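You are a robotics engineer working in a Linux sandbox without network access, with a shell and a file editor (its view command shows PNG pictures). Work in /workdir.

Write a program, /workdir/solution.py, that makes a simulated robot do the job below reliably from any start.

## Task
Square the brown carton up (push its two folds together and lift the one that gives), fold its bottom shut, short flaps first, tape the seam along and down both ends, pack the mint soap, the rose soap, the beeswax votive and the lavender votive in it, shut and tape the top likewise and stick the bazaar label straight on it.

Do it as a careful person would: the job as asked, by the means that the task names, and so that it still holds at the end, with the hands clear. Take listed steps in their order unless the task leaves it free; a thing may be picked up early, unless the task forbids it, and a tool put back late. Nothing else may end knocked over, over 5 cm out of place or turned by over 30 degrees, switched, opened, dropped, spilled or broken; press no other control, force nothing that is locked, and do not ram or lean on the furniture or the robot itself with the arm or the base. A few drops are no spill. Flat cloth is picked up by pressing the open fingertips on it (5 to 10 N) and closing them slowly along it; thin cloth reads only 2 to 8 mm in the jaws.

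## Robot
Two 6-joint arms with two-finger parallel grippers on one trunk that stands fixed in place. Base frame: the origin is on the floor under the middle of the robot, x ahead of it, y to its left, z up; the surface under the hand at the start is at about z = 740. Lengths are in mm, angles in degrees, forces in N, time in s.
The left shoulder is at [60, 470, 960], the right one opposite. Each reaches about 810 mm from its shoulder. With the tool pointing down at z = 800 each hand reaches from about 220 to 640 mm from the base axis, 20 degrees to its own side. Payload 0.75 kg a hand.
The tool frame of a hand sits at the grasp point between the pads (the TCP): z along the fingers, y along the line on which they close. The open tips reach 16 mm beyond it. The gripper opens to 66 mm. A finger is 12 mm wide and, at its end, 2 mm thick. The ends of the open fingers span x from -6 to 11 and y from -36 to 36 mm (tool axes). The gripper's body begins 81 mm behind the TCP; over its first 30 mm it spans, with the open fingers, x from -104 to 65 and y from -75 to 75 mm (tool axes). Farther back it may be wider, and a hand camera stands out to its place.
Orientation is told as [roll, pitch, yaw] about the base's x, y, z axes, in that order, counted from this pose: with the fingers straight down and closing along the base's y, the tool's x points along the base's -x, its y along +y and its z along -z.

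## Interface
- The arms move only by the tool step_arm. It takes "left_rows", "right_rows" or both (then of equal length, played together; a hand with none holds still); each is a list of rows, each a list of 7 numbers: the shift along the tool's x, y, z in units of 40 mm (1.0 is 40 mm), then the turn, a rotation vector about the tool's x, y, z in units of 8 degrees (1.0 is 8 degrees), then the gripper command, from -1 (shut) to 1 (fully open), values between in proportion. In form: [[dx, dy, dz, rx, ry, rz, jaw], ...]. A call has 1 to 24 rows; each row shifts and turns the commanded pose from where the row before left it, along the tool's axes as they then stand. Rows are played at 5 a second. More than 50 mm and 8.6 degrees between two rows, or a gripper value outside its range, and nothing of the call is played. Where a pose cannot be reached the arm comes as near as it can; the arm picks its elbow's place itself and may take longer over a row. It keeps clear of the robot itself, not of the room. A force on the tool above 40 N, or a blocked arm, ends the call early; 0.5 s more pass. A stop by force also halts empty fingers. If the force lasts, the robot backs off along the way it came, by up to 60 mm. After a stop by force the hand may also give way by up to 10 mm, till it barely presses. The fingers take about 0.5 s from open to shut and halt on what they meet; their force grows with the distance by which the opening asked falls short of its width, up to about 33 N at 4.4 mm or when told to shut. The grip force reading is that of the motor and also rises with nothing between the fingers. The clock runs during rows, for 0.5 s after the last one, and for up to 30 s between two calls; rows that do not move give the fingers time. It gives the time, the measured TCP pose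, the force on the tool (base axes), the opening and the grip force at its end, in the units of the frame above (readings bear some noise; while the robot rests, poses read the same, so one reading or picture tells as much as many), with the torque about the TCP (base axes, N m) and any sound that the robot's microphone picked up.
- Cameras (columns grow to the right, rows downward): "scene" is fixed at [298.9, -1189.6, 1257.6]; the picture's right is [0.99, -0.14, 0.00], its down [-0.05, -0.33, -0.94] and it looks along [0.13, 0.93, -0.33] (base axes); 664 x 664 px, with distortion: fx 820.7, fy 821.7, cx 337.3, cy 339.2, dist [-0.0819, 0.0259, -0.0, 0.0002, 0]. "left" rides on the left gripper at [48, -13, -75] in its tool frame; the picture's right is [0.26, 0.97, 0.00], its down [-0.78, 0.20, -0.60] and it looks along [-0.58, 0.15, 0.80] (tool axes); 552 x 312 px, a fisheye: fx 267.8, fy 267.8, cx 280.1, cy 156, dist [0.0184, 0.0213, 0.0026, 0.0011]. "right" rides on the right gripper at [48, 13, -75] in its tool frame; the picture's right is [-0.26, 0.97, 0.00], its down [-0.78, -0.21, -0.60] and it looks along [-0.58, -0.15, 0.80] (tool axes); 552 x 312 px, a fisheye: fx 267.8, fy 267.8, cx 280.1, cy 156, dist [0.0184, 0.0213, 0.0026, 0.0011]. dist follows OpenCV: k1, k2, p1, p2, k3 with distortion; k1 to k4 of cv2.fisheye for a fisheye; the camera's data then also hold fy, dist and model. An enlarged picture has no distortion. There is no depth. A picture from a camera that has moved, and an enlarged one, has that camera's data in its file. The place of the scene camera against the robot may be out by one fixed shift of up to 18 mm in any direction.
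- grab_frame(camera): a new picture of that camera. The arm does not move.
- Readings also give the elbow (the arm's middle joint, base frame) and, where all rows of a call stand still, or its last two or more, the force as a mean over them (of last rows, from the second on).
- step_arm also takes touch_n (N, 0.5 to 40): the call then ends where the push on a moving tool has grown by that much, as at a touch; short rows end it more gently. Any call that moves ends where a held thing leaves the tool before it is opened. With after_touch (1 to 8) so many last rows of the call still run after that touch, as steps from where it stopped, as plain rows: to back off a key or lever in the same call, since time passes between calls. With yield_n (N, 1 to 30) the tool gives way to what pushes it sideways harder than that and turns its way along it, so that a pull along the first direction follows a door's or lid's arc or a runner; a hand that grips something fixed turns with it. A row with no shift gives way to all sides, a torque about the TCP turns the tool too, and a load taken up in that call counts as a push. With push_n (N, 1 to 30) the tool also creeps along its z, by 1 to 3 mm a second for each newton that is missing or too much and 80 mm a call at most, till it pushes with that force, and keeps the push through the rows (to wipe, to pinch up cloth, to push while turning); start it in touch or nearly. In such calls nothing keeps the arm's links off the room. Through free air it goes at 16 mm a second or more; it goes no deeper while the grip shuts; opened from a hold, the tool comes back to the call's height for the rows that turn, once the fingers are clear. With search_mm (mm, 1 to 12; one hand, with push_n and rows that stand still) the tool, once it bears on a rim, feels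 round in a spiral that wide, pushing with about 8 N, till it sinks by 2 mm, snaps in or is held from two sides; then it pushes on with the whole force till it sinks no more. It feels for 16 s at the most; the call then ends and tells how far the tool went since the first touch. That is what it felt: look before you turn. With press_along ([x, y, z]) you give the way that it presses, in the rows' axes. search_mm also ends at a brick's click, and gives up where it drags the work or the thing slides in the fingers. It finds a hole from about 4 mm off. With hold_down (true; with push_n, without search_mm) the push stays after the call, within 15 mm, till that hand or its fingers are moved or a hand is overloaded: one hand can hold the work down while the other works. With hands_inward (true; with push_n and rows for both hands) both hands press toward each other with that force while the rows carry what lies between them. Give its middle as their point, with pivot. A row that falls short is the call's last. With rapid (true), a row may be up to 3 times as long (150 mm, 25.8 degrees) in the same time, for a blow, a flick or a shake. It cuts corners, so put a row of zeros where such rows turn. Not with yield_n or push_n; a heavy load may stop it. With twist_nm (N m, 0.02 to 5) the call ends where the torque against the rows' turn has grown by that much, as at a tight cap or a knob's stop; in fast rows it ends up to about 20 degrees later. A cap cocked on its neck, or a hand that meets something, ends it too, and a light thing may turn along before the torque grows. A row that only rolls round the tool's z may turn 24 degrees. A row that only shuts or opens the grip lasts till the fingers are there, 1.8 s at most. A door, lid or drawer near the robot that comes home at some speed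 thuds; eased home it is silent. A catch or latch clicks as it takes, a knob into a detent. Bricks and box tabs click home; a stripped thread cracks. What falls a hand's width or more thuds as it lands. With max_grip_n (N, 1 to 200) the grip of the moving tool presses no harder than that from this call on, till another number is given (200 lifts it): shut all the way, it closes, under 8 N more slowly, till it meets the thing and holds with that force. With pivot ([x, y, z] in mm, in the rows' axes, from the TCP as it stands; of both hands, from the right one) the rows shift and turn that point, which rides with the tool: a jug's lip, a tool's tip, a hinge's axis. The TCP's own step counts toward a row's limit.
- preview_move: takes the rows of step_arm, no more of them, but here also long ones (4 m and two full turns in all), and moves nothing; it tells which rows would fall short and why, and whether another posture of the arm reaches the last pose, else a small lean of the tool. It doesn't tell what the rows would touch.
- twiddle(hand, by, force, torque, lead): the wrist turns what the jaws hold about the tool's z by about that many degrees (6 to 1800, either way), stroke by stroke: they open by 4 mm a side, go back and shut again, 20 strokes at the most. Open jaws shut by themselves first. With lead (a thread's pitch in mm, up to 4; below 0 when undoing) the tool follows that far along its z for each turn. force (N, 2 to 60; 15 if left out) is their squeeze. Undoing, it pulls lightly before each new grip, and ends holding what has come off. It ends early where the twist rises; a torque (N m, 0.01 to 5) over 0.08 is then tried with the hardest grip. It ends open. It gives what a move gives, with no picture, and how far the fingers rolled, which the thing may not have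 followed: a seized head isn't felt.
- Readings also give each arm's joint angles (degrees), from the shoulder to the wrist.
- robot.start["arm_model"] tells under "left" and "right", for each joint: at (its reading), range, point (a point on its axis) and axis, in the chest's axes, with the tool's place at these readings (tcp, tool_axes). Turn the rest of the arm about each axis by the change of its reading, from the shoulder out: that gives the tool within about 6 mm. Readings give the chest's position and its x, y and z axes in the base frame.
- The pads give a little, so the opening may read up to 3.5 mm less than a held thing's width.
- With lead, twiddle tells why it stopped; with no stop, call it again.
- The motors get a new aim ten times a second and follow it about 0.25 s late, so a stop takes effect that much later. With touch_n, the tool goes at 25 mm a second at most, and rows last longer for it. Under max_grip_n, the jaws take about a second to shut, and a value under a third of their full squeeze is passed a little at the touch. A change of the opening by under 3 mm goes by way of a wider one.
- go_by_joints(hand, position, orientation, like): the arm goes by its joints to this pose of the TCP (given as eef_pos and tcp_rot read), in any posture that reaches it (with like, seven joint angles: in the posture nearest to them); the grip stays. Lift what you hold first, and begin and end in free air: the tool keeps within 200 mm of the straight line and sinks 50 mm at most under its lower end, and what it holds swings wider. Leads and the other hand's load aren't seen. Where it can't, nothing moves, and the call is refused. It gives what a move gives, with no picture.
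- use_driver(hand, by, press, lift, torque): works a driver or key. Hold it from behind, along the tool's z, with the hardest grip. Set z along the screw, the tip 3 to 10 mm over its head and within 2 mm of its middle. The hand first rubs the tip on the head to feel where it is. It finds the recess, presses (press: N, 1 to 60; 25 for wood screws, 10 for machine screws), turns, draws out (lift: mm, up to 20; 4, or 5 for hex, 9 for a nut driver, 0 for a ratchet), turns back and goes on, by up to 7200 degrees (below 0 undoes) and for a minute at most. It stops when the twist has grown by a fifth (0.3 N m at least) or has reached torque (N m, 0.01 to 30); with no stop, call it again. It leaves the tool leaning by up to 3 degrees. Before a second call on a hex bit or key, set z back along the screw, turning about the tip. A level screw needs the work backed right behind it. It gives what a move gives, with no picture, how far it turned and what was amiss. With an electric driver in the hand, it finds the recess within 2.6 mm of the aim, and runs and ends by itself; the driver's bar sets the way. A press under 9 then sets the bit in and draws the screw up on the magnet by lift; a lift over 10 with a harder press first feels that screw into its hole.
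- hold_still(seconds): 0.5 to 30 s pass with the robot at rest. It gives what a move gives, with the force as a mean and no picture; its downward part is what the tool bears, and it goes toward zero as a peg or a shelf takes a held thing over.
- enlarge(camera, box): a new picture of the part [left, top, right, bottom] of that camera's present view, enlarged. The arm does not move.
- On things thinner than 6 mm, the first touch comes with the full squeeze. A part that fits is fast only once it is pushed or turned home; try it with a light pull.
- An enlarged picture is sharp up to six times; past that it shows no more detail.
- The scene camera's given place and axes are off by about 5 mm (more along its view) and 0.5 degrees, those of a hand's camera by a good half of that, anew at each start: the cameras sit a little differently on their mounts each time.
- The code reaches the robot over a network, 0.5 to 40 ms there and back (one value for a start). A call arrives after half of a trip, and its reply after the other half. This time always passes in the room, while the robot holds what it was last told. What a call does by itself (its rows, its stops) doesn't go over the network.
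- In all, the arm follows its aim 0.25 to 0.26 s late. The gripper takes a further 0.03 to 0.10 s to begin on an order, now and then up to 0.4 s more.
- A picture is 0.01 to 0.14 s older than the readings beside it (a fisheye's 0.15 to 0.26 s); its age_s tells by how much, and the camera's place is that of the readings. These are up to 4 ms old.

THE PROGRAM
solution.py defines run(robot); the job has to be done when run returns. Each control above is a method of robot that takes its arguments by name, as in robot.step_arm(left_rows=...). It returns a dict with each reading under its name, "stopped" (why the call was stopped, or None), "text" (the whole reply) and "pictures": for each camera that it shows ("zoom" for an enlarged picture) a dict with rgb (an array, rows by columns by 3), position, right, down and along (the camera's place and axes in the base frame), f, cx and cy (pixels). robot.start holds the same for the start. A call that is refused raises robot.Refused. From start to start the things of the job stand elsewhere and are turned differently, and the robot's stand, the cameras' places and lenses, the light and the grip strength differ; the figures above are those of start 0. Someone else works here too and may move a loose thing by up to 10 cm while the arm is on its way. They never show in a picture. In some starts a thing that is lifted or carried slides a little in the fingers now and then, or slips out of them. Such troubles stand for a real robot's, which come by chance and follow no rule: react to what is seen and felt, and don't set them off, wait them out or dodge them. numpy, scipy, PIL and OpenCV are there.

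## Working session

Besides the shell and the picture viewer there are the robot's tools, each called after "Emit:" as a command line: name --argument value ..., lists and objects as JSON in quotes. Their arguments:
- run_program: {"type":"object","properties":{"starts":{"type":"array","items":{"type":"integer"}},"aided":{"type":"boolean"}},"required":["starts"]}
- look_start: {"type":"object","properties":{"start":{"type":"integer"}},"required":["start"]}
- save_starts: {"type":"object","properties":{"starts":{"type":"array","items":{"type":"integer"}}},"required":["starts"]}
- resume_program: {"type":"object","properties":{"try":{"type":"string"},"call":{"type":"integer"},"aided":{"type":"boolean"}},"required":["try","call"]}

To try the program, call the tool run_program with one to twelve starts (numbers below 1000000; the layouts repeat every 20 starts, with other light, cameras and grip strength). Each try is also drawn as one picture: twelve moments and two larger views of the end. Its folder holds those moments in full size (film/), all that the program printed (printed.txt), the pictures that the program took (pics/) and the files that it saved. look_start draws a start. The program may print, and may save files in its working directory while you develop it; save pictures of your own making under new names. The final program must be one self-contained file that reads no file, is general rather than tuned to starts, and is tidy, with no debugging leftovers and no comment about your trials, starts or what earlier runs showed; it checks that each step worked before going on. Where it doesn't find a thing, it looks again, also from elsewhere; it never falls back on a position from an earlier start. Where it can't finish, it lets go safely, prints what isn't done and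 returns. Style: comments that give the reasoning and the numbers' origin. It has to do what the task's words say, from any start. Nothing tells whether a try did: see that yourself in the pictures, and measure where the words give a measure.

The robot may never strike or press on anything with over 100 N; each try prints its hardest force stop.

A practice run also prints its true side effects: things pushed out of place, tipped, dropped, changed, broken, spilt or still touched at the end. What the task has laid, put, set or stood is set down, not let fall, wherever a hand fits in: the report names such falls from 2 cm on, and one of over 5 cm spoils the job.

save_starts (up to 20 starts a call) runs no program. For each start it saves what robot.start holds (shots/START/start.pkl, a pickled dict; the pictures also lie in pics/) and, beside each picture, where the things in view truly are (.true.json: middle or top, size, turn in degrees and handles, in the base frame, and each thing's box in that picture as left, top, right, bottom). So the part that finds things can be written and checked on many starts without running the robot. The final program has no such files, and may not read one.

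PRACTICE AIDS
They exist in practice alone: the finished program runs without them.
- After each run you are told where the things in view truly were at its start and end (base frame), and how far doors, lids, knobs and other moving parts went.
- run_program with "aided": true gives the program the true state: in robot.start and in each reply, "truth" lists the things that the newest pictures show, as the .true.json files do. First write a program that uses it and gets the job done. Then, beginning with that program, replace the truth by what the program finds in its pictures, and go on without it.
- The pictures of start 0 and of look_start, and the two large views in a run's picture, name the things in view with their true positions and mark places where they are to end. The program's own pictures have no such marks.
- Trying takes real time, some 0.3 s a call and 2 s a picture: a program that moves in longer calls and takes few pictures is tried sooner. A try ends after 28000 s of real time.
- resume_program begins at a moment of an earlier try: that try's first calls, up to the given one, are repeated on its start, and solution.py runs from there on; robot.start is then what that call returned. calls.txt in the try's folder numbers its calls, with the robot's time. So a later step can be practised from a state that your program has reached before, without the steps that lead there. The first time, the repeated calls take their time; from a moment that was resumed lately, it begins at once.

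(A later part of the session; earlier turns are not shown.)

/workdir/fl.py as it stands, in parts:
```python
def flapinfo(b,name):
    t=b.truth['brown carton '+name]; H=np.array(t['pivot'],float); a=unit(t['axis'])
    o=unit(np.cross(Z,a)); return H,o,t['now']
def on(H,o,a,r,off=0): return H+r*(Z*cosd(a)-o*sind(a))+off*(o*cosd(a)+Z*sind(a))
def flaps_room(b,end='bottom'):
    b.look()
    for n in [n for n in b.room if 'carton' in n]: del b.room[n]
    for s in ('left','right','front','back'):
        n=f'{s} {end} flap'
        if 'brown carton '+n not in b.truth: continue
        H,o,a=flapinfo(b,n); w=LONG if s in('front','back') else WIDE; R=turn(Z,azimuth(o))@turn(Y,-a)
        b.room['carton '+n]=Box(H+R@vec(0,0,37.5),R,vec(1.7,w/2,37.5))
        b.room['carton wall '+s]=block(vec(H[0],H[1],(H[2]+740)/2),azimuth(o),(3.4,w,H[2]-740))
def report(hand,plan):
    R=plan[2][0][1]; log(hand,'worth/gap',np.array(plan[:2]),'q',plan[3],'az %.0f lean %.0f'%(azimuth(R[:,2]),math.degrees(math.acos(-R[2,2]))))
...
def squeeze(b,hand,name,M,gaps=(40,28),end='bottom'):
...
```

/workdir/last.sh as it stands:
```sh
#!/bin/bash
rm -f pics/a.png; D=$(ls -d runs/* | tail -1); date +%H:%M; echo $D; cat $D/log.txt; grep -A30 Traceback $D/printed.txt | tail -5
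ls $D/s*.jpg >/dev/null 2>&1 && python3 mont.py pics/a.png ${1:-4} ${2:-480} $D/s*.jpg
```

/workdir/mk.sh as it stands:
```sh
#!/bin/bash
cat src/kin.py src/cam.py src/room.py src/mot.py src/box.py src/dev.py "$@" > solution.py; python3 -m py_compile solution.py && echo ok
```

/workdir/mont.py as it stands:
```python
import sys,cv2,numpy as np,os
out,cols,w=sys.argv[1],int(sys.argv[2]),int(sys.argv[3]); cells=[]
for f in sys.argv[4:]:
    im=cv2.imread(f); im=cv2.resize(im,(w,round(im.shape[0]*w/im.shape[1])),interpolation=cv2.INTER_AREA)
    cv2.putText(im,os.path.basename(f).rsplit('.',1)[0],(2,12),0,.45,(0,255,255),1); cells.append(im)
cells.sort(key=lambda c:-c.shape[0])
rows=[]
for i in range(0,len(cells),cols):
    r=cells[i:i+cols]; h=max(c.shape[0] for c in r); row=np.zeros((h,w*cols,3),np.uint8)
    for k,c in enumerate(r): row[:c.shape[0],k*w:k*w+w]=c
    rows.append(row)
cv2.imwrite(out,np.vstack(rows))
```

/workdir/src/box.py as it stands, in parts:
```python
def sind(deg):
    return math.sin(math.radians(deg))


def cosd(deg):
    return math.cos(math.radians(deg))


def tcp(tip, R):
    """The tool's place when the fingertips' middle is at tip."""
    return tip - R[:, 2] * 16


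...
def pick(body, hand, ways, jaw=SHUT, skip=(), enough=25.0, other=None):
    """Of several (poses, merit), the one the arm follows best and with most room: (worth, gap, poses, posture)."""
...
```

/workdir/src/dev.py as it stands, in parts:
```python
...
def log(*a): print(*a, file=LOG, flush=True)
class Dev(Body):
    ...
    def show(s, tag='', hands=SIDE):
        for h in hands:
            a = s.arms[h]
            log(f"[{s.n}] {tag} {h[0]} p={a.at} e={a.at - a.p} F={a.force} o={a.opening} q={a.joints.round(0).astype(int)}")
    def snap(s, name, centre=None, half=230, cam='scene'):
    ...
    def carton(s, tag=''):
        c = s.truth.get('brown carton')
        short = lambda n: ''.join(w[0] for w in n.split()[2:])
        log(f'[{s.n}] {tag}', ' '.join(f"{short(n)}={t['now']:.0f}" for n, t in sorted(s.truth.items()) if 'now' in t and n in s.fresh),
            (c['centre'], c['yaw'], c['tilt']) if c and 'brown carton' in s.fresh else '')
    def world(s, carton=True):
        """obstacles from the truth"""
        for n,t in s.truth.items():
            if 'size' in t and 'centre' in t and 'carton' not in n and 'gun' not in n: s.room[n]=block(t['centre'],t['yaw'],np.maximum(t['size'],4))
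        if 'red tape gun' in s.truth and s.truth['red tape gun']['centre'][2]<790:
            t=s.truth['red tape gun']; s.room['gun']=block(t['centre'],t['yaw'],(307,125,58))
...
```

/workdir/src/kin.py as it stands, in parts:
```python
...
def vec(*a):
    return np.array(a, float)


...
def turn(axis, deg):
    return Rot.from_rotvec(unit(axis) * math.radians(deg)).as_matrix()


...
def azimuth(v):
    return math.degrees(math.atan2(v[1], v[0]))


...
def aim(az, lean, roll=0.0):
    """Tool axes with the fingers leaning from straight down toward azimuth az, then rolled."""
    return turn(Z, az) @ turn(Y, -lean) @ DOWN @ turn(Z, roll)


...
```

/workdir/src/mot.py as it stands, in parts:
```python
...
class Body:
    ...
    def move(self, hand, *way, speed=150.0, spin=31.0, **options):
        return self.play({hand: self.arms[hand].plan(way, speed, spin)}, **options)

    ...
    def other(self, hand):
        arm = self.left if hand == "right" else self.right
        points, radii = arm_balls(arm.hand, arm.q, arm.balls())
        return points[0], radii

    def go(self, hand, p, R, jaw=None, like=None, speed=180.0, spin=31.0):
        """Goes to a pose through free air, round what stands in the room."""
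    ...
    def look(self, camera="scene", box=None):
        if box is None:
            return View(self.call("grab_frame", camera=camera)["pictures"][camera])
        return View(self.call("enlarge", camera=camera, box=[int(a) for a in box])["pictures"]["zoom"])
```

Emit:
run_program --starts '[13]' --aided true

```text
start 13: the program crashed; ended at 89 s after 85 calls; force stops 0; side effects: none; picture: runs/034_start13/film.png
truly, at the start (base frame, mm): brown carton middle [460.0, -50.0, 742.0], turned -90.0 degrees; mint soap middle [413.0, 246.0, 753.0], turned -174.0 degrees; brown carton inside top [415.0, -50.0, 818.0], turned -90.0 degrees; rose soap middle [516.0, 263.0, 753.0], turned -86.0 degrees; beeswax votive middle [401.0, 97.0, 758.0], turned 82.0 degrees; lavender votive middle [643.0, 102.0, 758.0], turned 173.0 degrees; bazaar label middle [625.0, 220.0, 815.0], turned -90.0 degrees; brown carton front bottom flap middle [371.0, -50.0, 742.0], turned to 0.0 degrees (shut 90.0, open 0.0); brown carton left bottom flap middle [375.0, -15.0, 748.0], turned to 0.0 degrees (shut 90.0, open 0.0); brown carton back bottom flap middle [371.0, -200.0, 751.0], turned to 0.0 degrees (shut 90.0, open 0.0); brown carton left wall middle [460.0, -15.0, 748.0], turned to 2.0 degrees (shut 90.0, open 0.0); brown carton back wall middle [460.0, -200.0, 751.0], turned to 178.0 degrees (shut 90.0, open 0.0); brown carton right bottom flap middle [375.0, -235.0, 744.0], turned to -0.0 degrees (shut 90.0, open 0.0); label feeder middle [651.0, 220.0, 777.0], turned -90.0 degrees; brown carton right wall middle [460.0, -235.0, 744.0], turned to 2.0 degrees (shut 90.0, open 0.0); brown carton left top flap middle [545.0, -15.0, 748.0], turned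 to 0.0 degrees (shut 90.0, open 0.0)
truly, at the end (base frame, mm): brown carton middle [423.0, -102.0, 866.0], turned 175.0 degrees; mint soap middle [413.0, 246.0, 753.0], turned -174.0 degrees; rose soap middle [516.0, 263.0, 753.0], turned -86.0 degrees; beeswax votive middle [402.0, 118.0, 758.0], turned 81.0 degrees; lavender votive middle [643.0, 102.0, 758.0], turned 173.0 degrees; bazaar label middle [625.0, 220.0, 815.0], turned -90.0 degrees; brown carton left bottom flap middle [506.0, -184.0, 950.0], turned to 13.4 degrees (shut 90.0, open 0.0); brown carton front bottom flap middle [423.0, -101.0, 955.0], turned to -1.4 degrees (shut 90.0, open 0.0); brown carton back bottom flap middle [383.0, -251.0, 955.0], turned to -1.3 degrees (shut 90.0, open 0.0); brown carton left wall middle [515.0, -187.0, 866.0], turned to 79.9 degrees (shut 90.0, open 0.0); brown carton back wall middle [383.0, -250.0, 866.0], turned to 100.1 degrees (shut 90.0, open 0.0); brown carton right bottom flap middle [292.0, -166.0, 951.0], turned to 0.0 degrees (shut 90.0, open 0.0); brown carton left top flap middle [515.0, -187.0, 782.0], turned to 0.0 degrees (shut 90.0, open 0.0); label feeder middle [651.0, 220.0, 777.0], turned -90.0 degrees; brown carton right wall middle [292.0, -166.0, 866.0], turned to 79.9 degrees (shut 90.0, open 0.0); brown carton front top flap middle [423.0, -102.0, 778.0], turned to 0.4 degrees (shut 90.0, open 0.0)
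truly, parts that move: brown carton front bottom flap turns from 90 (shut) to 0 (open) degrees: 0 at the start, -3.8 to 0 on the way, -1.4 at the end; brown carton left bottom flap turns from 90 (shut) to 0 (open) degrees: 0 at the start, -1 to 34.9 on the way, 13.4 at the end; brown carton back bottom flap turns from 90 (shut) to 0 (open) degrees: 0 at the start, -2.8 to 0.8 on the way, -1.3 at the end; brown carton left wall turns from 90 (shut) to 0 (open) degrees: 2 at the start, 2 to 135 on the way, 79.9 at the end; brown carton back wall turns from 90 (shut) to 0 (open) degrees: 178 at the start, 45 to 178 on the way, 100.1 at the end; brown carton right bottom flap turns from 90 (shut) to 0 (open) degrees: -0 at the start, -0 to -0 on the way, 0 at the end; brown carton right wall turns from 90 (shut) to 0 (open) degrees: 2 at the start, 2 to 135 on the way, 79.9 at the end; brown carton left top flap turns from 90 (shut) to 0 (open) degrees: 0 at the start, 0 to 0 on the way, 0 at the end
Traceback (most recent call last):
  File "solution.py", line 806, in run
    fork(b,'right',n,M=M); squeeze(b,'right',n,M)
                           ~~~~~~~^^^^^^^^^^^^^^^
  File "solution.py", line 798, in squeeze
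    report(hand,plan); _,_,W,q=plan
    ~~~~~~^^^^^^^^^^^
  File "solution.py", line 746, in report
    R=plan[2][0][1]; log(hand,'worth/gap',np.array(plan[:2]),'q',plan[3],'az %.0f lean %.0f'%(azimuth(R[:,2]),math.degrees(math.acos(-R[2,2]))))
                                                                                                                           ~~~~~~~~~^^^^^^^^^
ValueError: math domain error
```

```bash
cd /workdir && rm runs/034*/s0[0-6]*.jpg; ./last.sh 4 400 | cut -c1-200 | tail -42
```

```text
[41] (7, 20) r p=[ 458.5 -300.5  802.1] e=[ 1.3 -4.  -2.5] F=[ 0.1 -7.6 -5.3] o=0.2 q=[  9  30 108  45  47 -23]
[42]  btf=0 bw=168 ftf=0 lbf=0 ltf=0 lw=12 rbf=-0 rtf=-0 rw=12 ([462.0, -37.0, 747.0], -91.0, 3)
[43] (4, 40) l p=[458.3  78.6 748.8] e=[ 3.3 -0.7  1.5] F=[-8.2  7.3  8.4] o=0.1 q=[ 32  49  88  72  39 -26]
[43] (4, 40) r p=[ 458.4 -273.4  847.9] e=[ 1.2 -3.  -1.8] F=[-0.3 -4.8 -3.9] o=0.2 q=[ 13  24 106  41  50 -14]
[44]  btf=0 bw=142 ftf=0 lbf=0 ltf=0 lw=38 rbf=-0 rtf=-0 rw=38 ([461.0, -37.0, 742.0], -91.0, 0)
[45] (1, 60) l p=[458.2  78.6 748.8] e=[ 3.2 -0.7  1.5] F=[-7.7  4.1  8. ] o=0.1 q=[ 32  49  88  72  39 -26]
[45] (1, 60) r p=[ 460.1 -236.4  880.5] e=[ 2.9 -5.9 -2.7] F=[ 0.4 -2.7 -5.3] o=0.2 q=[ 18  22 101  38  53  -4]
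[46]  btf=0 bw=122 ftf=0 lbf=0 ltf=0 lw=58 rbf=-0 rtf=-0 rw=58 ([462.0, -37.0, 742.0], -91.0, 0)
[47] (0, 90) l p=[458.2  78.6 748.8] e=[ 3.2 -0.7  1.5] F=[-7.9  3.6  7.1] o=0.1 q=[ 32  49  88  72  39 -26]
[47] (0, 90) r p=[ 462.7 -160.4  904.5] e=[ 5.5 -4.9  1.2] F=[-6.9 -5.9  3.4] o=0.2 q=[27 25 91 36 53  9]
[48]  btf=0 bw=91 ftf=0 lbf=0 ltf=0 lw=89 rbf=-0 rtf=-0 rw=89 ([462.0, -38.0, 743.0], -90.0, 0)
[51]  bbf=0 btf=0 bw=91 lbf=0 ltf=0 lw=89 rbf=-0 rtf=-0 rw=89 ([462.0, -38.0, 742.0], -90.0, 0)
[53]  bbf=0 btf=0 bw=45 lbf=0 ltf=0 lw=135 rbf=-0 rtf=-0 rw=135 ([468.0, -47.0, 749.0], -91.0, 4)
[53]  l p=[462.6 154.3 830.3] e=[ 7.6 15.  -7. ] F=[ 7.5  1.6 -6.9] o=0.1 q=[ 24  34  99  62  46 -20]
[53]  r p=[474.7 -65.  868.5] e=[ 17.5 -13.7   9.3] F=[ -7.6 -12.7  10.7] o=0.2 q=[36 38 76 33 49 19]
[55]  bbf=0 btf=0 bw=99 lbf=0 ltf=0 lw=81 rbf=-0 rtf=-0 rw=81 ([465.0, -50.0, 742.0], -90.0, 0)
[(inf, None, 90), (0.0, array([ 83.1,  23.5, 108.4, -90.9,  81.5,  41.7]), -90)]
[61] pinch r p=[380.3 -72.2 895.7] e=[3.3 2.8 2.7] F=[-2.2 -5.   4.3] o=2.7 q=[  73   40  104 -102   76   54]
[62]  bbf=-3 btf=0 bw=99 fbf=0 lbf=0 lw=81 rbf=-0 rtf=-0 rw=81 ([465.0, -49.0, 742.0], -90.0, 0)
[64]  bbf=1 btf=0 bw=100 fbf=0 lbf=0 ltf=0 lw=80 rbf=-0 rtf=-0 rw=80 ([446.0, -55.0, 778.0], -90.0, 7)
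[66]  bbf=-2 btf=0 bw=100 fbf=0 lbf=0 lw=80 rbf=-0 rtf=-0 rw=80 ([241.0, -98.0, 958.0], -89.0, 94)
[68]  bbf=-2 btf=0 bw=100 fbf=0 lbf=0 ltf=0 lw=80 rbf=-0 rtf=-0 rw=80 ([469.0, -116.0, 928.0], 171.0, 93)
[70]  bbf=-2 btf=0 bw=100 fbf=0 lbf=0 ltf=0 lw=80 rbf=-0 rtf=-0 rw=80 ([470.0, -116.0, 886.0], 170.0, 93)
[70] down r p=[ 409.9 -263.7  958. ] e=[2.9 0.2 2. ] F=[0.3 1.4 3.1] o=2.6 q=[29 10 98  4 70 37]
[72]  bbf=-1 btf=1 bw=100 fbf=0 lbf=0 lw=80 rbf=-0 rtf=-0 rw=80 ([468.0, -109.0, 866.0], 173.0, 90)
left wall [ 557. -197.  866.]
right wall [ 335. -169.  866.]
back wall [ 425. -256.  866.]
left bottom flap [ 557. -197.  913.] -16.260204708311964 0.0
right worth/gap [-2.  2.] q [ 23.   35.4  43.8  15.4  87.9 130.4] az 74 lean 20
(90, 20, 0, 10)
[76] pinch r p=[ 558.1 -200.3  971.3] e=[ 2.6  2.  -4.7] F=[16.4  7.2  2.4] o=2.2 q=[ 23  35  57  16  76 127]
[78] bent bbf=-1 btf=1 bw=100 fbf=-4 ftf=0 lbf=35 ltf=0 lw=80 rbf=-0 rw=80 ([468.0, -114.0, 867.0], 172.0, 90)
[80] mid bbf=-1 btf=1 bw=100 fbf=-2 ftf=0 lbf=16 ltf=0 lw=80 rbf=0 rw=80 ([428.0, -103.0, 866.0], 175.0, 90)
[81] down r p=[ 494.5 -183.6  923. ] e=[ 5.2 -0.6  5.2] F=[-8.4 -5.5  1.4] o=38.5 q=[ 31  22  90   9  47 130]
[82] down bbf=-1 btf=1 bw=100 fbf=-1 ftf=0 lbf=14 ltf=0 lw=80 rbf=0 rw=80 ([424.0, -102.0, 866.0], 175.0, 90)
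[84] set bbf=-1 bw=100 fbf=-1 ftf=0 lbf=13 ltf=0 lw=80 rbf=0 rw=80 ([423.0, -102.0, 866.0], 175.0, 90)
    ~~~~~~^^^^^^^^^^^
  File "solution.py", line 746, in report
    R=plan[2][0][1]; log(hand,'worth/gap',np.array(plan[:2]),'q',plan[3],'az %.0f lean %.0f'%(azimuth(R[:,2]),math.degrees(math.acos(-R[2,2]))))
                                                                                                                           ~~~~~~~~~^^^^^^^^^
ValueError: math domain error
```

View /workdir/pics/a.png

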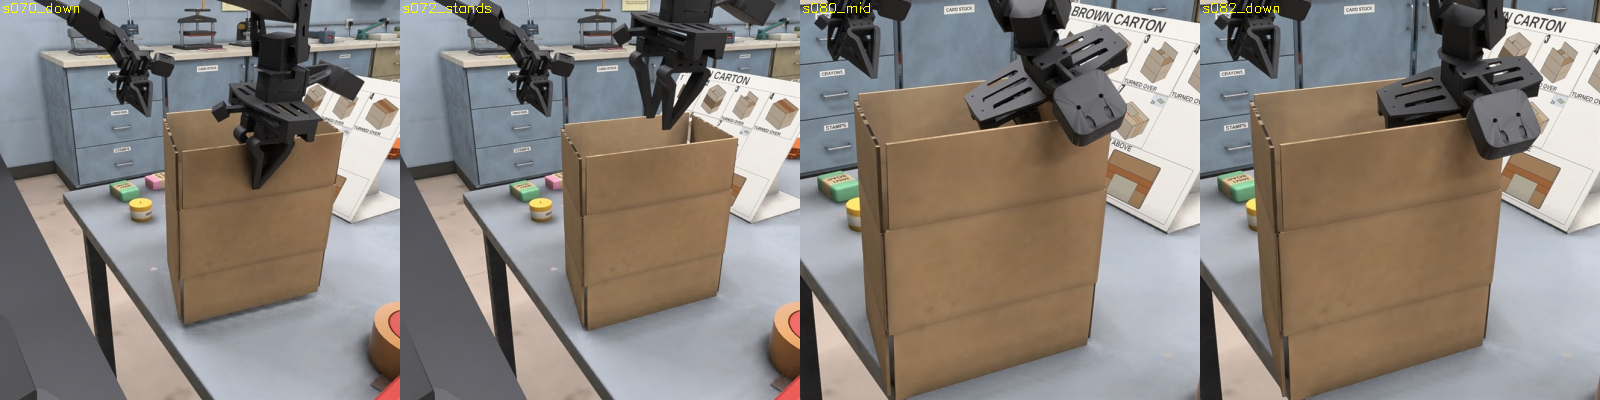

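```bash
cd /workdir
sed -i 's/math.acos(-R\[2,2\])/math.acos(min(1,-R[2,2]))/' fl.py
cat >> fl.py <<'E'
def pin(b,hand,name,tau=30,last=100,M=None,r=61,G=10,end='bottom'):
    flaps_room(b,end); H,o,a0=flapinfo(b,name); az=azimuth(o); arm=b.arms[hand]; log(name,H,az,a0); e=np.cross(Z,o)
    def way(roll,beta,s,tend):
        def P(a,t,rr=r):
            R=aim(az,t,roll)@turn(Y,beta); n=o*cosd(t)+Z*sind(t); g=(75-r)*sind(min(a-t,90))
            return tcp(on(H,o,a,rr)-n*g/2+e*s,R),R
        W=[P(a0,a0,110),P(a0,a0)]+[P(a,a) for a in np.linspace(a0,tau,4)[1:]]
        return W+[P(tau+(last-tau)*k,tau+(tend-tau)*k) for k in np.linspace(0,1,9)[1:]]
    ways={(ro,be,s,te):way(ro,be,s,te) for ro in (90,-90) for be in (0,-10,10,-20,20) for s in (0,-15,15) for te in (10,25)}
    plan=pick(b,hand,[(W,-abs(k[1])/10-abs(k[2])/10-k[3]/20) for k,W in ways.items()],skip=('carton '+name,'carton wall')+tuple('carton '+n for n in ('left','right') if name[0] in 'fb'),other=b.other(hand))
    report(hand,plan); _,_,W,q=plan; log(next(k for k,V in ways.items() if V is W))
    b.go(hand,*W[0],jaw=50,like=q); b.move(hand,W[1],speed=80)
    b.move(hand,(None,None,0),*[(None,)]*5,max_grip_n=G); b.show('pinch',[hand])
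    b.move(hand,*W[2:5],speed=60,spin=25); b.look(); b.carton('bent')
    b.move(hand,*W[5:9],speed=60,spin=30); b.snap('mid',M,200); b.carton('mid')
    b.move(hand,*W[9:],speed=60,spin=30); b.show('down',[hand]); b.snap('down',M,200); b.carton('down')
    b.move(hand,(None,None,40),(None,),(None,),(arm.p+Z*30-o*10,),(arm.p+Z*60,),(arm.p+Z*90,),speed=80,max_grip_n=200); b.look(); b.carton('set')
E
cat > exp.py <<'E'
def run(robot):
    b=Dev(robot); b.look(); b.world(); M=vec(420,-190,900)
    for n in ('left bottom flap','right bottom flap'):
        pin(b,'right',n,M=M); squeeze(b,'right',n,M)
    b.snap('end',M,200)
E
./mk.sh sq.py fl.py exp.py; python3 dry.py 13 034 73
```

```text
ok
dry ok 47 calls 46 s
```

Emit:
resume_program --try "034_start13" --call 72 --aided true

```text
start 13: the program ran to its end; ended at 133 s after 48 calls; force stops 0; side effects: none; picture: runs/035_start13/film.png
truly, at the start (base frame, mm): brown carton middle [460.0, -50.0, 742.0], turned -90.0 degrees; mint soap middle [413.0, 246.0, 753.0], turned -174.0 degrees; brown carton inside top [415.0, -50.0, 818.0], turned -90.0 degrees; rose soap middle [516.0, 263.0, 753.0], turned -86.0 degrees; beeswax votive middle [401.0, 97.0, 758.0], turned 82.0 degrees; lavender votive middle [643.0, 102.0, 758.0], turned 173.0 degrees; bazaar label middle [625.0, 220.0, 815.0], turned -90.0 degrees; brown carton front bottom flap middle [371.0, -50.0, 742.0], turned to 0.0 degrees (shut 90.0, open 0.0); brown carton left bottom flap middle [375.0, -15.0, 748.0], turned to 0.0 degrees (shut 90.0, open 0.0); brown carton back bottom flap middle [371.0, -200.0, 751.0], turned to 0.0 degrees (shut 90.0, open 0.0); brown carton left wall middle [460.0, -15.0, 748.0],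 turned to 2.0 degrees (shut 90.0, open 0.0); brown carton back wall middle [460.0, -200.0, 751.0], turned to 178.0 degrees (shut 90.0, open 0.0); brown carton right bottom flap middle [375.0, -235.0, 744.0], turned to -0.0 degrees (shut 90.0, open 0.0); label feeder middle [651.0, 220.0, 777.0], turned -90.0 degrees; brown carton right wall middle [460.0, -235.0, 744.0], turned to 2.0 degrees (shut 90.0, open 0.0); brown carton left top flap middle [545.0, -15.0, 748.0], turned to 0.0 degrees (shut 90.0, open 0.0)
truly, at the end (base frame, mm): brown carton middle [475.0, -104.0, 866.0], turned 166.0 degrees; mint soap middle [413.0, 246.0, 753.0], turned -174.0 degrees; brown carton inside top [456.0, -179.0, 911.0], turned 166.0 degrees; rose soap middle [516.0, 263.0, 753.0], turned -86.0 degrees; beeswax votive middle [401.0, 118.0, 758.0], turned 81.0 degrees; bazaar label middle [625.0, 220.0, 815.0], turned -90.0 degrees; brown carton right bottom flap middle [381.0, -161.0, 921.0], turned to 78.9 degrees (shut 90.0, open 0.0); brown carton back bottom flap middle [431.0, -252.0, 955.0], turned to -1.4 degrees (shut 90.0, open 0.0); brown carton right wall middle [345.0, -151.0, 866.0], turned to 87.4 degrees (shut 90.0, open 0.0); brown carton front bottom flap middle [475.0, -103.0, 955.0], turned to -1.4 degrees (shut 90.0, open 0.0); brown carton back wall middle [431.0, -252.0, 866.0], turned to 92.6 degrees (shut 90.0, open 0.0); brown carton left bottom flap middle [526.0, -195.0, 921.0], turned to 78.8 degrees (shut 90.0, open 0.0); brown carton right top flap middle [345.0, -150.0, 782.0], turned to -0.0 degrees (shut 90.0, open 0.0); brown carton left wall middle [561.0, -205.0, 866.0], turned to 87.4 degrees (shut 90.0, open 0.0); brown carton back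 top flap middle [431.0, -251.0, 778.0], turned to 0.7 degrees (shut 90.0, open 0.0); label feeder middle [651.0, 220.0, 777.0], turned -90.0 degrees
truly, parts that move: brown carton front bottom flap turns from 90 (shut) to 0 (open) degrees: 0 at the start, -3.6 to 0 on the way, -1.4 at the end; brown carton left bottom flap turns from 90 (shut) to 0 (open) degrees: 0 at the start, -1.1 to 146.9 on the way, 78.8 at the end; brown carton back bottom flap turns from 90 (shut) to 0 (open) degrees: 0 at the start, -5.3 to 0.8 on the way, -1.4 at the end; brown carton left wall turns from 90 (shut) to 0 (open) degrees: 2 at the start, 2 to 135 on the way, 87.4 at the end; brown carton back wall turns from 90 (shut) to 0 (open) degrees: 178 at the start, 45 to 178 on the way, 92.6 at the end; brown carton right bottom flap turns from 90 (shut) to 0 (open) degrees: -0 at the start, -0 to 149 on the way, 78.9 at the end; brown carton right wall turns from 90 (shut) to 0 (open) degrees: 2 at the start, 2 to 135 on the way, 87.4 at the end; brown carton left top flap turns from 90 (shut) to 0 (open) degrees: 0 at the start, 0 to 0 on the way, -0 at the end
```

```bash
cd /workdir && ./last.sh 4 400 | cut -c1-200 | tail -42
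```

```text
19:30
runs/035_start13
left bottom flap [ 561. -201.  913.] -18.072322148959497 -0.0
right worth/gap [-1.7 13.8] q [ 23.8  39.3  36.9  14.8  90.1 -46.3] az 72 lean 20
(-90, -20, 15, 25)
[5] pinch r p=[ 564.9 -192.6  984.1] e=[ 0.9 -0.7 -4.9] F=[15.8  7.1  2.1] o=2.7 q=[ 24  37  51  15  79 -50]
[7] bent bbf=-1 btf=1 bw=100 fbf=-1 ftf=0 lbf=20 ltf=0 lw=80 rbf=-0 rw=80 ([467.0, -111.0, 866.0], 172.0, 90)
[10] mid bbf=-1 btf=-1 bw=99 fbf=-4 ftf=2 lbf=36 ltf=0 lw=81 rbf=-0 rw=81 ([463.0, -108.0, 866.0], 172.0, 90)
[11] down r p=[ 503.  -165.5  936.7] e=[ 8.   3.9 23.5] F=[ 1.1  0.6 18.4] o=20.7 q=[ 37  19  96 -15  32 -31]
[12] down bbf=-3 btf=-5 bw=93 fbf=-2 ftf=6 lbf=82 ltf=0 lw=87 rbf=-0 rw=87 ([477.0, -94.0, 874.0], 165.0, 90)
[14] set bbf=-1 btf=1 bw=94 fbf=-2 ftf=0 lbf=48 ltf=-0 lw=86 rbf=-0 rw=86 ([468.0, -100.0, 866.0], 166.0, 90)
right worth/gap [-3.9 -2.9] q [ 27.1  36.5  46.7   7.   89.6 -44.4] az 72 lean 10
[18]  bbf=-5 btf=1 bw=93 fbf=-1 ftf=1 lbf=108 ltf=-0 lw=87 rbf=-0 rw=87 ([469.0, -98.0, 866.0], 165.0, 90)
[19] sq r p=[ 537.9 -194.8  903.4] e=[1.9 2.6 4.6] F=[1.8 1.4 8.1] o=39.9 q=[ 27  38  64   8  70 -47]
[20]  bbf=-3 btf=1 bw=92 fbf=-1 ftf=1 lbf=126 ltf=-0 lw=88 rbf=-0 rw=88 ([471.0, -99.0, 866.0], 164.0, 90)
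[21] sq r p=[ 541.3 -194.3  892.3] e=[0.6 4.6 3.5] F=[-9.4 -3.7  4.3] o=27.6 q=[ 27  39  64   8  70 -48]
[22]  bbf=-2 btf=1 bw=94 fbf=-1 ftf=1 lbf=147 ltf=-0 lw=86 rbf=-0 rw=86 ([464.0, -103.0, 868.0], 168.0, 90)
[24] set bbf=-1 bw=93 fbf=-1 ftf=1 lbf=79 ltf=-0 lw=87 rbf=-0 rw=87 ([468.0, -106.0, 866.0], 167.0, 90)
right bottom flap [ 338. -154.  913.] 164.29136217098426 -0.0
right worth/gap [16.3 18.3] q [ 47.7   9.3  82.2  -0.   88.5 153.5] az 0 lean 0
(-90, 0, 15, 10)
[29] pinch r p=[ 335.2 -168.8  990.8] e=[ 1.3 -0.4  0.8] F=[0.9 0.7 4.2] o=3.2 q=[ 48  10  90   0  79 154]
[31] bent bbf=-1 btf=1 bw=92 fbf=-1 ftf=1 lbf=79 lw=88 rbf=19 rtf=0 rw=88 ([479.0, -105.0, 866.0], 167.0, 90)
[33] mid bbf=-1 btf=0 bw=92 fbf=-1 ftf=1 lbf=79 lw=88 rbf=49 rtf=0 rw=88 ([479.0, -105.0, 866.0], 167.0, 90)
[34] down r p=[ 405.3 -186.4  929.2] e=[ 4.2  0.9 12.3] F=[5.5 3.3 6.9] o=17.4 q=[ 36  23  83   8  78 140]
[35] down bbf=-1 btf=1 bw=93 fbf=-1 ftf=1 lbf=79 lw=87 rbf=90 rtf=0 rw=87 ([473.0, -103.0, 871.0], 167.0, 90)
[37] set bbf=-1 btf=1 bw=93 fbf=-1 ftf=1 lbf=79 lw=87 rbf=46 rtf=-0 rw=87 ([475.0, -104.0, 866.0], 167.0, 90)
right worth/gap [-0.6  0.9] q [ 45.1  12.2  84.8  -0.   83.  150.8] az 0 lean 0
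[41]  bbf=-1 btf=1 bw=92 fbf=-1 ftf=1 lbf=79 lw=88 rbf=109 rtf=-0 rw=88 ([475.0, -105.0, 866.0], 167.0, 90)
[42] sq r p=[ 361.2 -171.8  902.5] e=[2.9 1.2 3.5] F=[0.9 0.5 7.4] o=39.4 q=[ 45  18  97   0  64 150]
[43]  bbf=-1 btf=1 bw=93 fbf=-1 ftf=1 lbf=79 lw=87 rbf=128 rtf=-0 rw=87 ([478.0, -105.0, 866.0], 167.0, 90)
[44] sq r p=[ 356.2 -171.   891. ] e=[2.7 0.7 2. ] F=[1.9 1.1 6.7] o=26.4 q=[ 45  18  99   0  62 151]
[45]  bbf=-1 btf=1 bw=93 fbf=-1 ftf=1 lbf=79 lw=87 rbf=149 rtf=-0 rw=87 ([479.0, -106.0, 866.0], 167.0, 90)
[47] set bbf=-1 btf=1 bw=93 fbf=-1 lbf=79 lw=87 rbf=79 rtf=-0 rw=87 ([475.0, -104.0, 866.0], 166.0, 90)
```

View /workdir/pics/a.png

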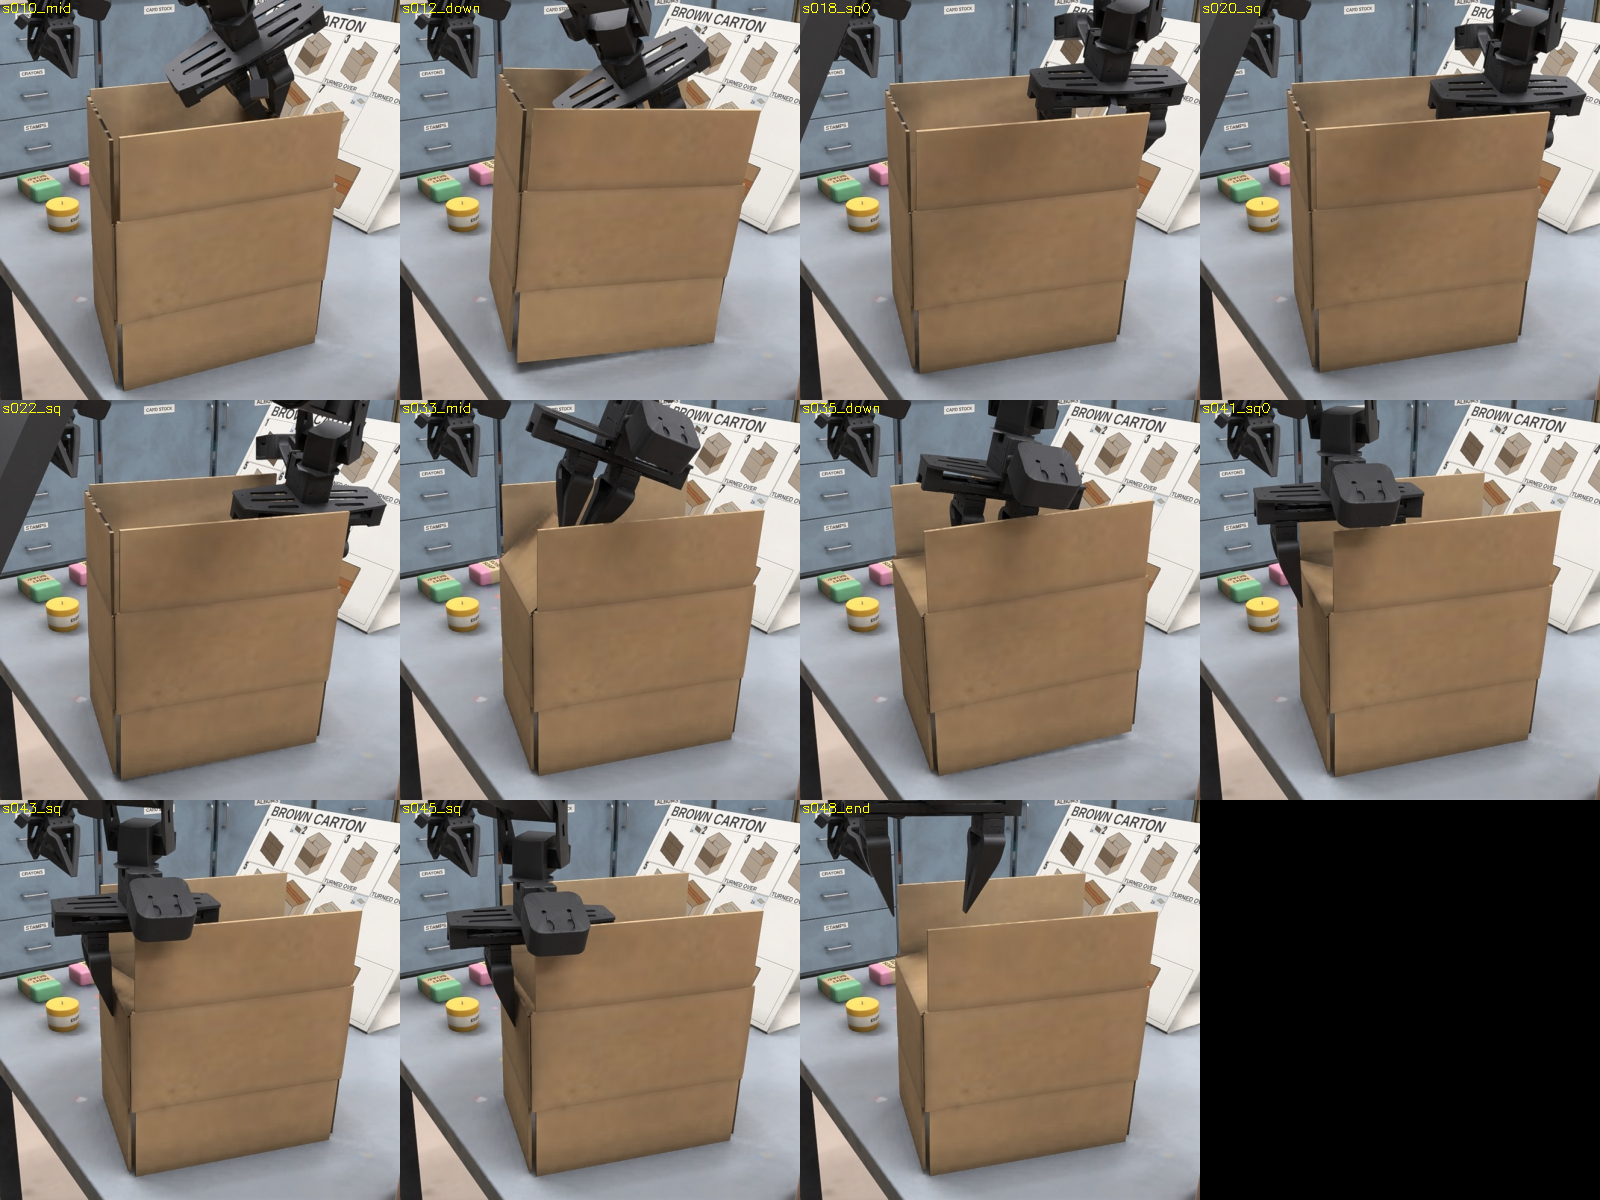

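```bash
cd /workdir
cat > exp.py <<'E'
def run(robot):
    b=Dev(robot); b.look(); b.world(); M=vec(450,-180,900)
    squeeze(b,'right','right bottom flap',M,gaps=(28,13))
    pin(b,'right','front bottom flap',M=M,last=95,G=7,tau=25)
    pin(b,'right','back bottom flap',M=M,last=95,G=7,tau=25)
    b.snap('end',M,200)
E
./mk.sh sq.py fl.py exp.py; python3 dry.py 13 035 48; grep -v = /tmp/dry/log.txt
```

```text
ok
dry ok 38 calls 44 s
right worth/gap [-0.6  0.9] q [ 47.4  17.9  76.5   0.   85.6 -25.8] az 0 lean 0
front bottom flap [ 475. -104.  917.] 76.10282368498464 -1.4
right worth/gap [-8.7 -3.5] q [  50.1   34.8   44.1  -18.5   93.1 -118.6] az -18 lean 20
(-90, 20, 15, 10)
back bottom flap [ 431. -252.  917.] -103.89717631501536 -1.4
right worth/gap [2.8 3.3] q [29.7 12.8 76.6  1.  89.7 43.6] az 76 lean 1
(-90, 0, 0, 10)
```

Emit:
resume_program --try "035_start13" --call 48 --aided true

```text
start 13: the program ran to its end; ended at 95 s after 39 calls; force stops 0; side effects: bazaar label is still touched; picture: runs/036_start13/film.png
truly, at the start (base frame, mm): brown carton middle [460.0, -50.0, 742.0], turned -90.0 degrees; mint soap middle [413.0, 246.0, 753.0], turned -174.0 degrees; brown carton inside top [415.0, -50.0, 818.0], turned -90.0 degrees; rose soap middle [516.0, 263.0, 753.0], turned -86.0 degrees; beeswax votive middle [401.0, 97.0, 758.0], turned 82.0 degrees; lavender votive middle [643.0, 102.0, 758.0], turned 173.0 degrees; bazaar label middle [625.0, 220.0, 815.0], turned -90.0 degrees; brown carton front bottom flap middle [371.0, -50.0, 742.0], turned to 0.0 degrees (shut 90.0, open 0.0); brown carton left bottom flap middle [375.0, -15.0, 748.0], turned to 0.0 degrees (shut 90.0, open 0.0); brown carton back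 bottom flap middle [371.0, -200.0, 751.0], turned to 0.0 degrees (shut 90.0, open 0.0); brown carton left wall middle [460.0, -15.0, 748.0], turned to 2.0 degrees (shut 90.0, open 0.0); brown carton back wall middle [460.0, -200.0, 751.0], turned to 178.0 degrees (shut 90.0, open 0.0); brown carton right bottom flap middle [375.0, -235.0, 744.0], turned to -0.0 degrees (shut 90.0, open 0.0); label feeder middle [651.0, 220.0, 777.0], turned -90.0 degrees; brown carton right wall middle [460.0, -235.0, 744.0], turned to 2.0 degrees (shut 90.0, open 0.0); brown carton left top flap middle [545.0, -15.0, 748.0], turned to 0.0 degrees (shut 90.0, open 0.0)
truly, at the end (base frame, mm): brown carton middle [506.0, -56.0, 742.0], turned -90.0 degrees; mint soap middle [413.0, 246.0, 753.0], turned -174.0 degrees; brown carton inside top [461.0, -55.0, 818.0], turned -90.0 degrees; rose soap middle [516.0, 263.0, 753.0], turned -86.0 degrees; beeswax votive middle [401.0, 103.0, 758.0], turned 81.0 degrees; bazaar label middle [626.0, 219.0, 815.0], turned -90.0 degrees; brown carton back bottom flap middle [417.0, -205.0, 760.0], turned to 0.4 degrees (shut 90.0, open 0.0); brown carton left wall middle [506.0, -20.0, 753.0], turned to 5.5 degrees (shut 90.0, open 0.0); brown carton left bottom flap middle [421.0, -20.0, 753.0], turned to 0.0 degrees (shut 90.0, open 0.0); brown carton right bottom flap middle [421.0, -240.0, 749.0], turned to -0.0 degrees (shut 90.0, open 0.0); brown carton front bottom flap middle [417.0, -55.0, 742.0], turned to 0.1 degrees (shut 90.0, open 0.0); brown carton back wall middle [506.0, -205.0, 760.0], turned to 174.5 degrees (shut 90.0, open 0.0); brown carton left top flap middle [591.0, -20.0, 753.0], turned to 0.0 degrees (shut 90.0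, open 0.0); brown carton right wall middle [505.0, -241.0, 749.0], turned to 5.5 degrees (shut 90.0, open 0.0); brown carton front top flap middle [595.0, -56.0, 742.0], turned to 0.2 degrees (shut 90.0, open 0.0); label feeder middle [652.0, 220.0, 777.0], turned -90.0 degrees
truly, parts that move: brown carton front bottom flap turns from 90 (shut) to 0 (open) degrees: 0 at the start, 0 to 0.1 on the way, 0.1 at the end; brown carton left bottom flap turns from 90 (shut) to 0 (open) degrees: 0 at the start, 0 to 0 on the way, 0 at the end; brown carton back bottom flap turns from 90 (shut) to 0 (open) degrees: 0 at the start, 0 to 0.4 on the way, 0.4 at the end; brown carton left wall turns from 90 (shut) to 0 (open) degrees: 2 at the start, 2 to 88.7 on the way, 5.5 at the end; brown carton back wall turns from 90 (shut) to 0 (open) degrees: 178 at the start, 91.3 to 178 on the way, 174.5 at the end; brown carton right bottom flap turns from 90 (shut) to 0 (open) degrees: -0 at the start, -0 to -0 on the way, -0 at the end; brown carton right wall turns from 90 (shut) to 0 (open) degrees: 2 at the start, 2 to 88.7 on the way, 5.5 at the end; brown carton left top flap turns from 90 (shut) to 0 (open) degrees: 0 at the start, 0 to 0 on the way, 0 at the end
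```

```bash
cd /workdir && ./last.sh 4 400 | cut -c1-200 | tail -42
```

```text
19:33
runs/036_start13
right worth/gap [ 7.7 11.2] q [ 31.6  20.9  93.2  20.4  56.7 111.7] az 90 lean 20
[6]  bbf=0 btf=0 bw=160 fbf=0 lbf=0 ltf=0 lw=20 rbf=-0 rw=20 ([476.0, -69.0, 742.0], -87.0, 0)
[7] sq r p=[ 435.5 -174.3  803.2] e=[ 1.5 -1.8  0.2] F=[1.9 0.5 4. ] o=27.7 q=[ 31  32  98  26  42 104]
[8]  bbf=0 btf=0 bw=164 fbf=0 lbf=0 ltf=0 lw=16 rbf=-0 rw=16 ([474.0, -68.0, 742.0], -87.0, 0)
[9] sq r p=[ 429.5 -173.7  792.6] e=[ 0.5 -1.2 -0.4] F=[ 1.3 -0.3  3.7] o=12.4 q=[ 32  32 100  27  40 103]
[10]  bbf=0 btf=0 bw=168 fbf=0 lbf=0 ltf=0 lw=12 rbf=-0 rw=12 ([472.0, -67.0, 742.0], -88.0, 0)
[12] set bbf=0 bw=166 fbf=0 ftf=0 lbf=0 ltf=0 lw=14 rbf=-0 rw=14 ([473.0, -67.0, 742.0], -88.0, 0)
front bottom flap [423. -69. 742.] -177.70938995736148 0.1
right worth/gap [-15.9 -11.9] q [ 40.4  32.1  83.   19.5  53.9 -61.9] az 93 lean 20
(90, -20, 15, 10)
[17] pinch r p=[422.1 -89.9 814.8] e=[-1.9 -0.4 -3.2] F=[ 0.  -0.1  2. ] o=0.2 q=[ 40  37  86  21  47 -65]
[19] bent bbf=0 btf=0 bw=166 fbf=0 ftf=0 lbf=0 ltf=0 lw=14 rw=14 ([473.0, -67.0, 742.0], -88.0, 0)
[21] mid bbf=0 btf=0 bw=171 fbf=0 ftf=0 lbf=0 ltf=0 lw=9 rw=9 ([477.0, -66.0, 742.0], -89.0, 0)
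[22] down r p=[497.1 -83.3 766.9] e=[ 3.1  3.3 16.6] F=[ 6.1  2.4 12.5] o=0.2 q=[ 34  59  52  25  67 -66]
[23] down bbf=0 btf=0 bw=178 fbf=0 ftf=0 lbf=0 ltf=0 lw=2 rw=2 ([487.0, -60.0, 742.0], -90.0, 0)
[25] set bbf=0 btf=0 bw=174 fbf=0 ftf=0 lbf=0 ltf=0 lw=6 rw=6 ([506.0, -55.0, 742.0], -90.0, 0)
back bottom flap [ 455. -205.  761.] 0.0 0.0
right worth/gap [13.7 14.2] q [ 33.9  28.5  82.7  -0.   68.9 123.9] az 0 lean 0
(90, 0, 0, 10)
[30] pinch r p=[ 453.8 -207.9  834.5] e=[-1.2 -2.9 -3.5] F=[-1.5 -1.   1.9] o=0.0 q=[ 34  33  86   0  62 124]
[32] bent bbf=0 btf=0 bw=174 fbf=0 lbf=0 ltf=0 lw=6 rbf=-0 rw=6 ([506.0, -55.0, 742.0], -90.0, 0)
[34] mid bbf=0 bw=174 fbf=0 ftf=0 lbf=0 ltf=0 lw=6 rbf=-0 rw=6 ([506.0, -55.0, 742.0], -90.0, 0)
[35] down r p=[ 383.9 -204.6  771.5] e=[-0.7  0.4  1.3] F=[-5.6 -5.6  2.9] o=0.0 q=[ 42  29 110 -12  34 142]
[36] down bbf=0 bw=177 fbf=0 ftf=0 lbf=0 ltf=0 lw=3 rbf=-0 rw=3 ([506.0, -55.0, 742.0], -90.0, 0)
[38] set bbf=0 bw=174 fbf=0 ftf=0 lbf=0 ltf=0 lw=6 rbf=-0 rw=6 ([506.0, -56.0, 742.0], -90.0, 0)
```

View /workdir/pics/a.png

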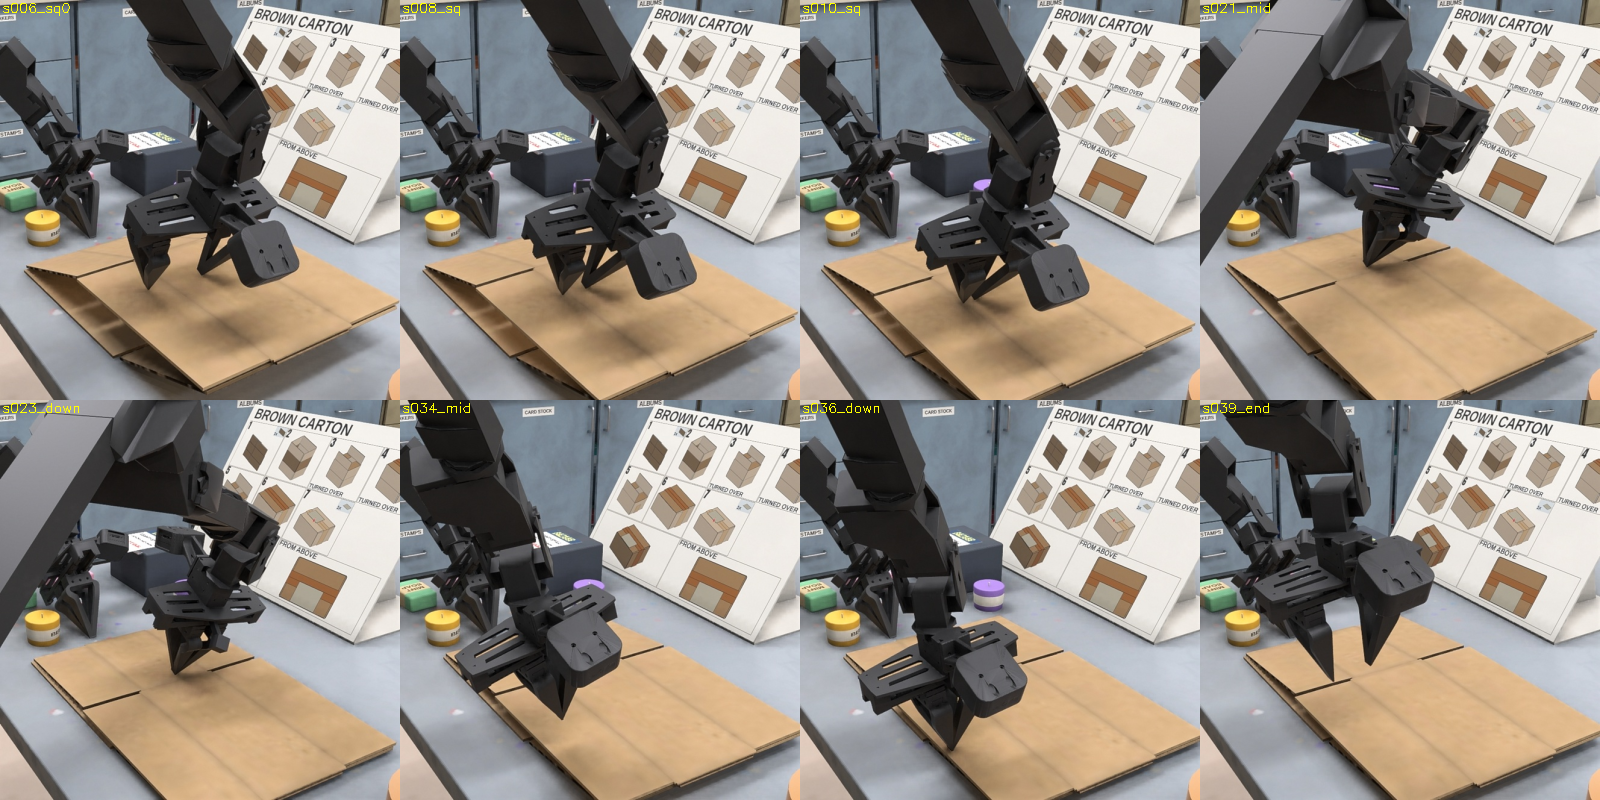

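```bash
cd /workdir && tail -2 runs/035*/calls.txt; sed -i 's/date +%H:%M; echo $D;/date +%H:%M; echo $D $(tail -1 $D\/calls.txt | cut -c1-40);/' last.sh
```

```text
119 133.0 s grab_frame
120 133.1 s enlarge
```

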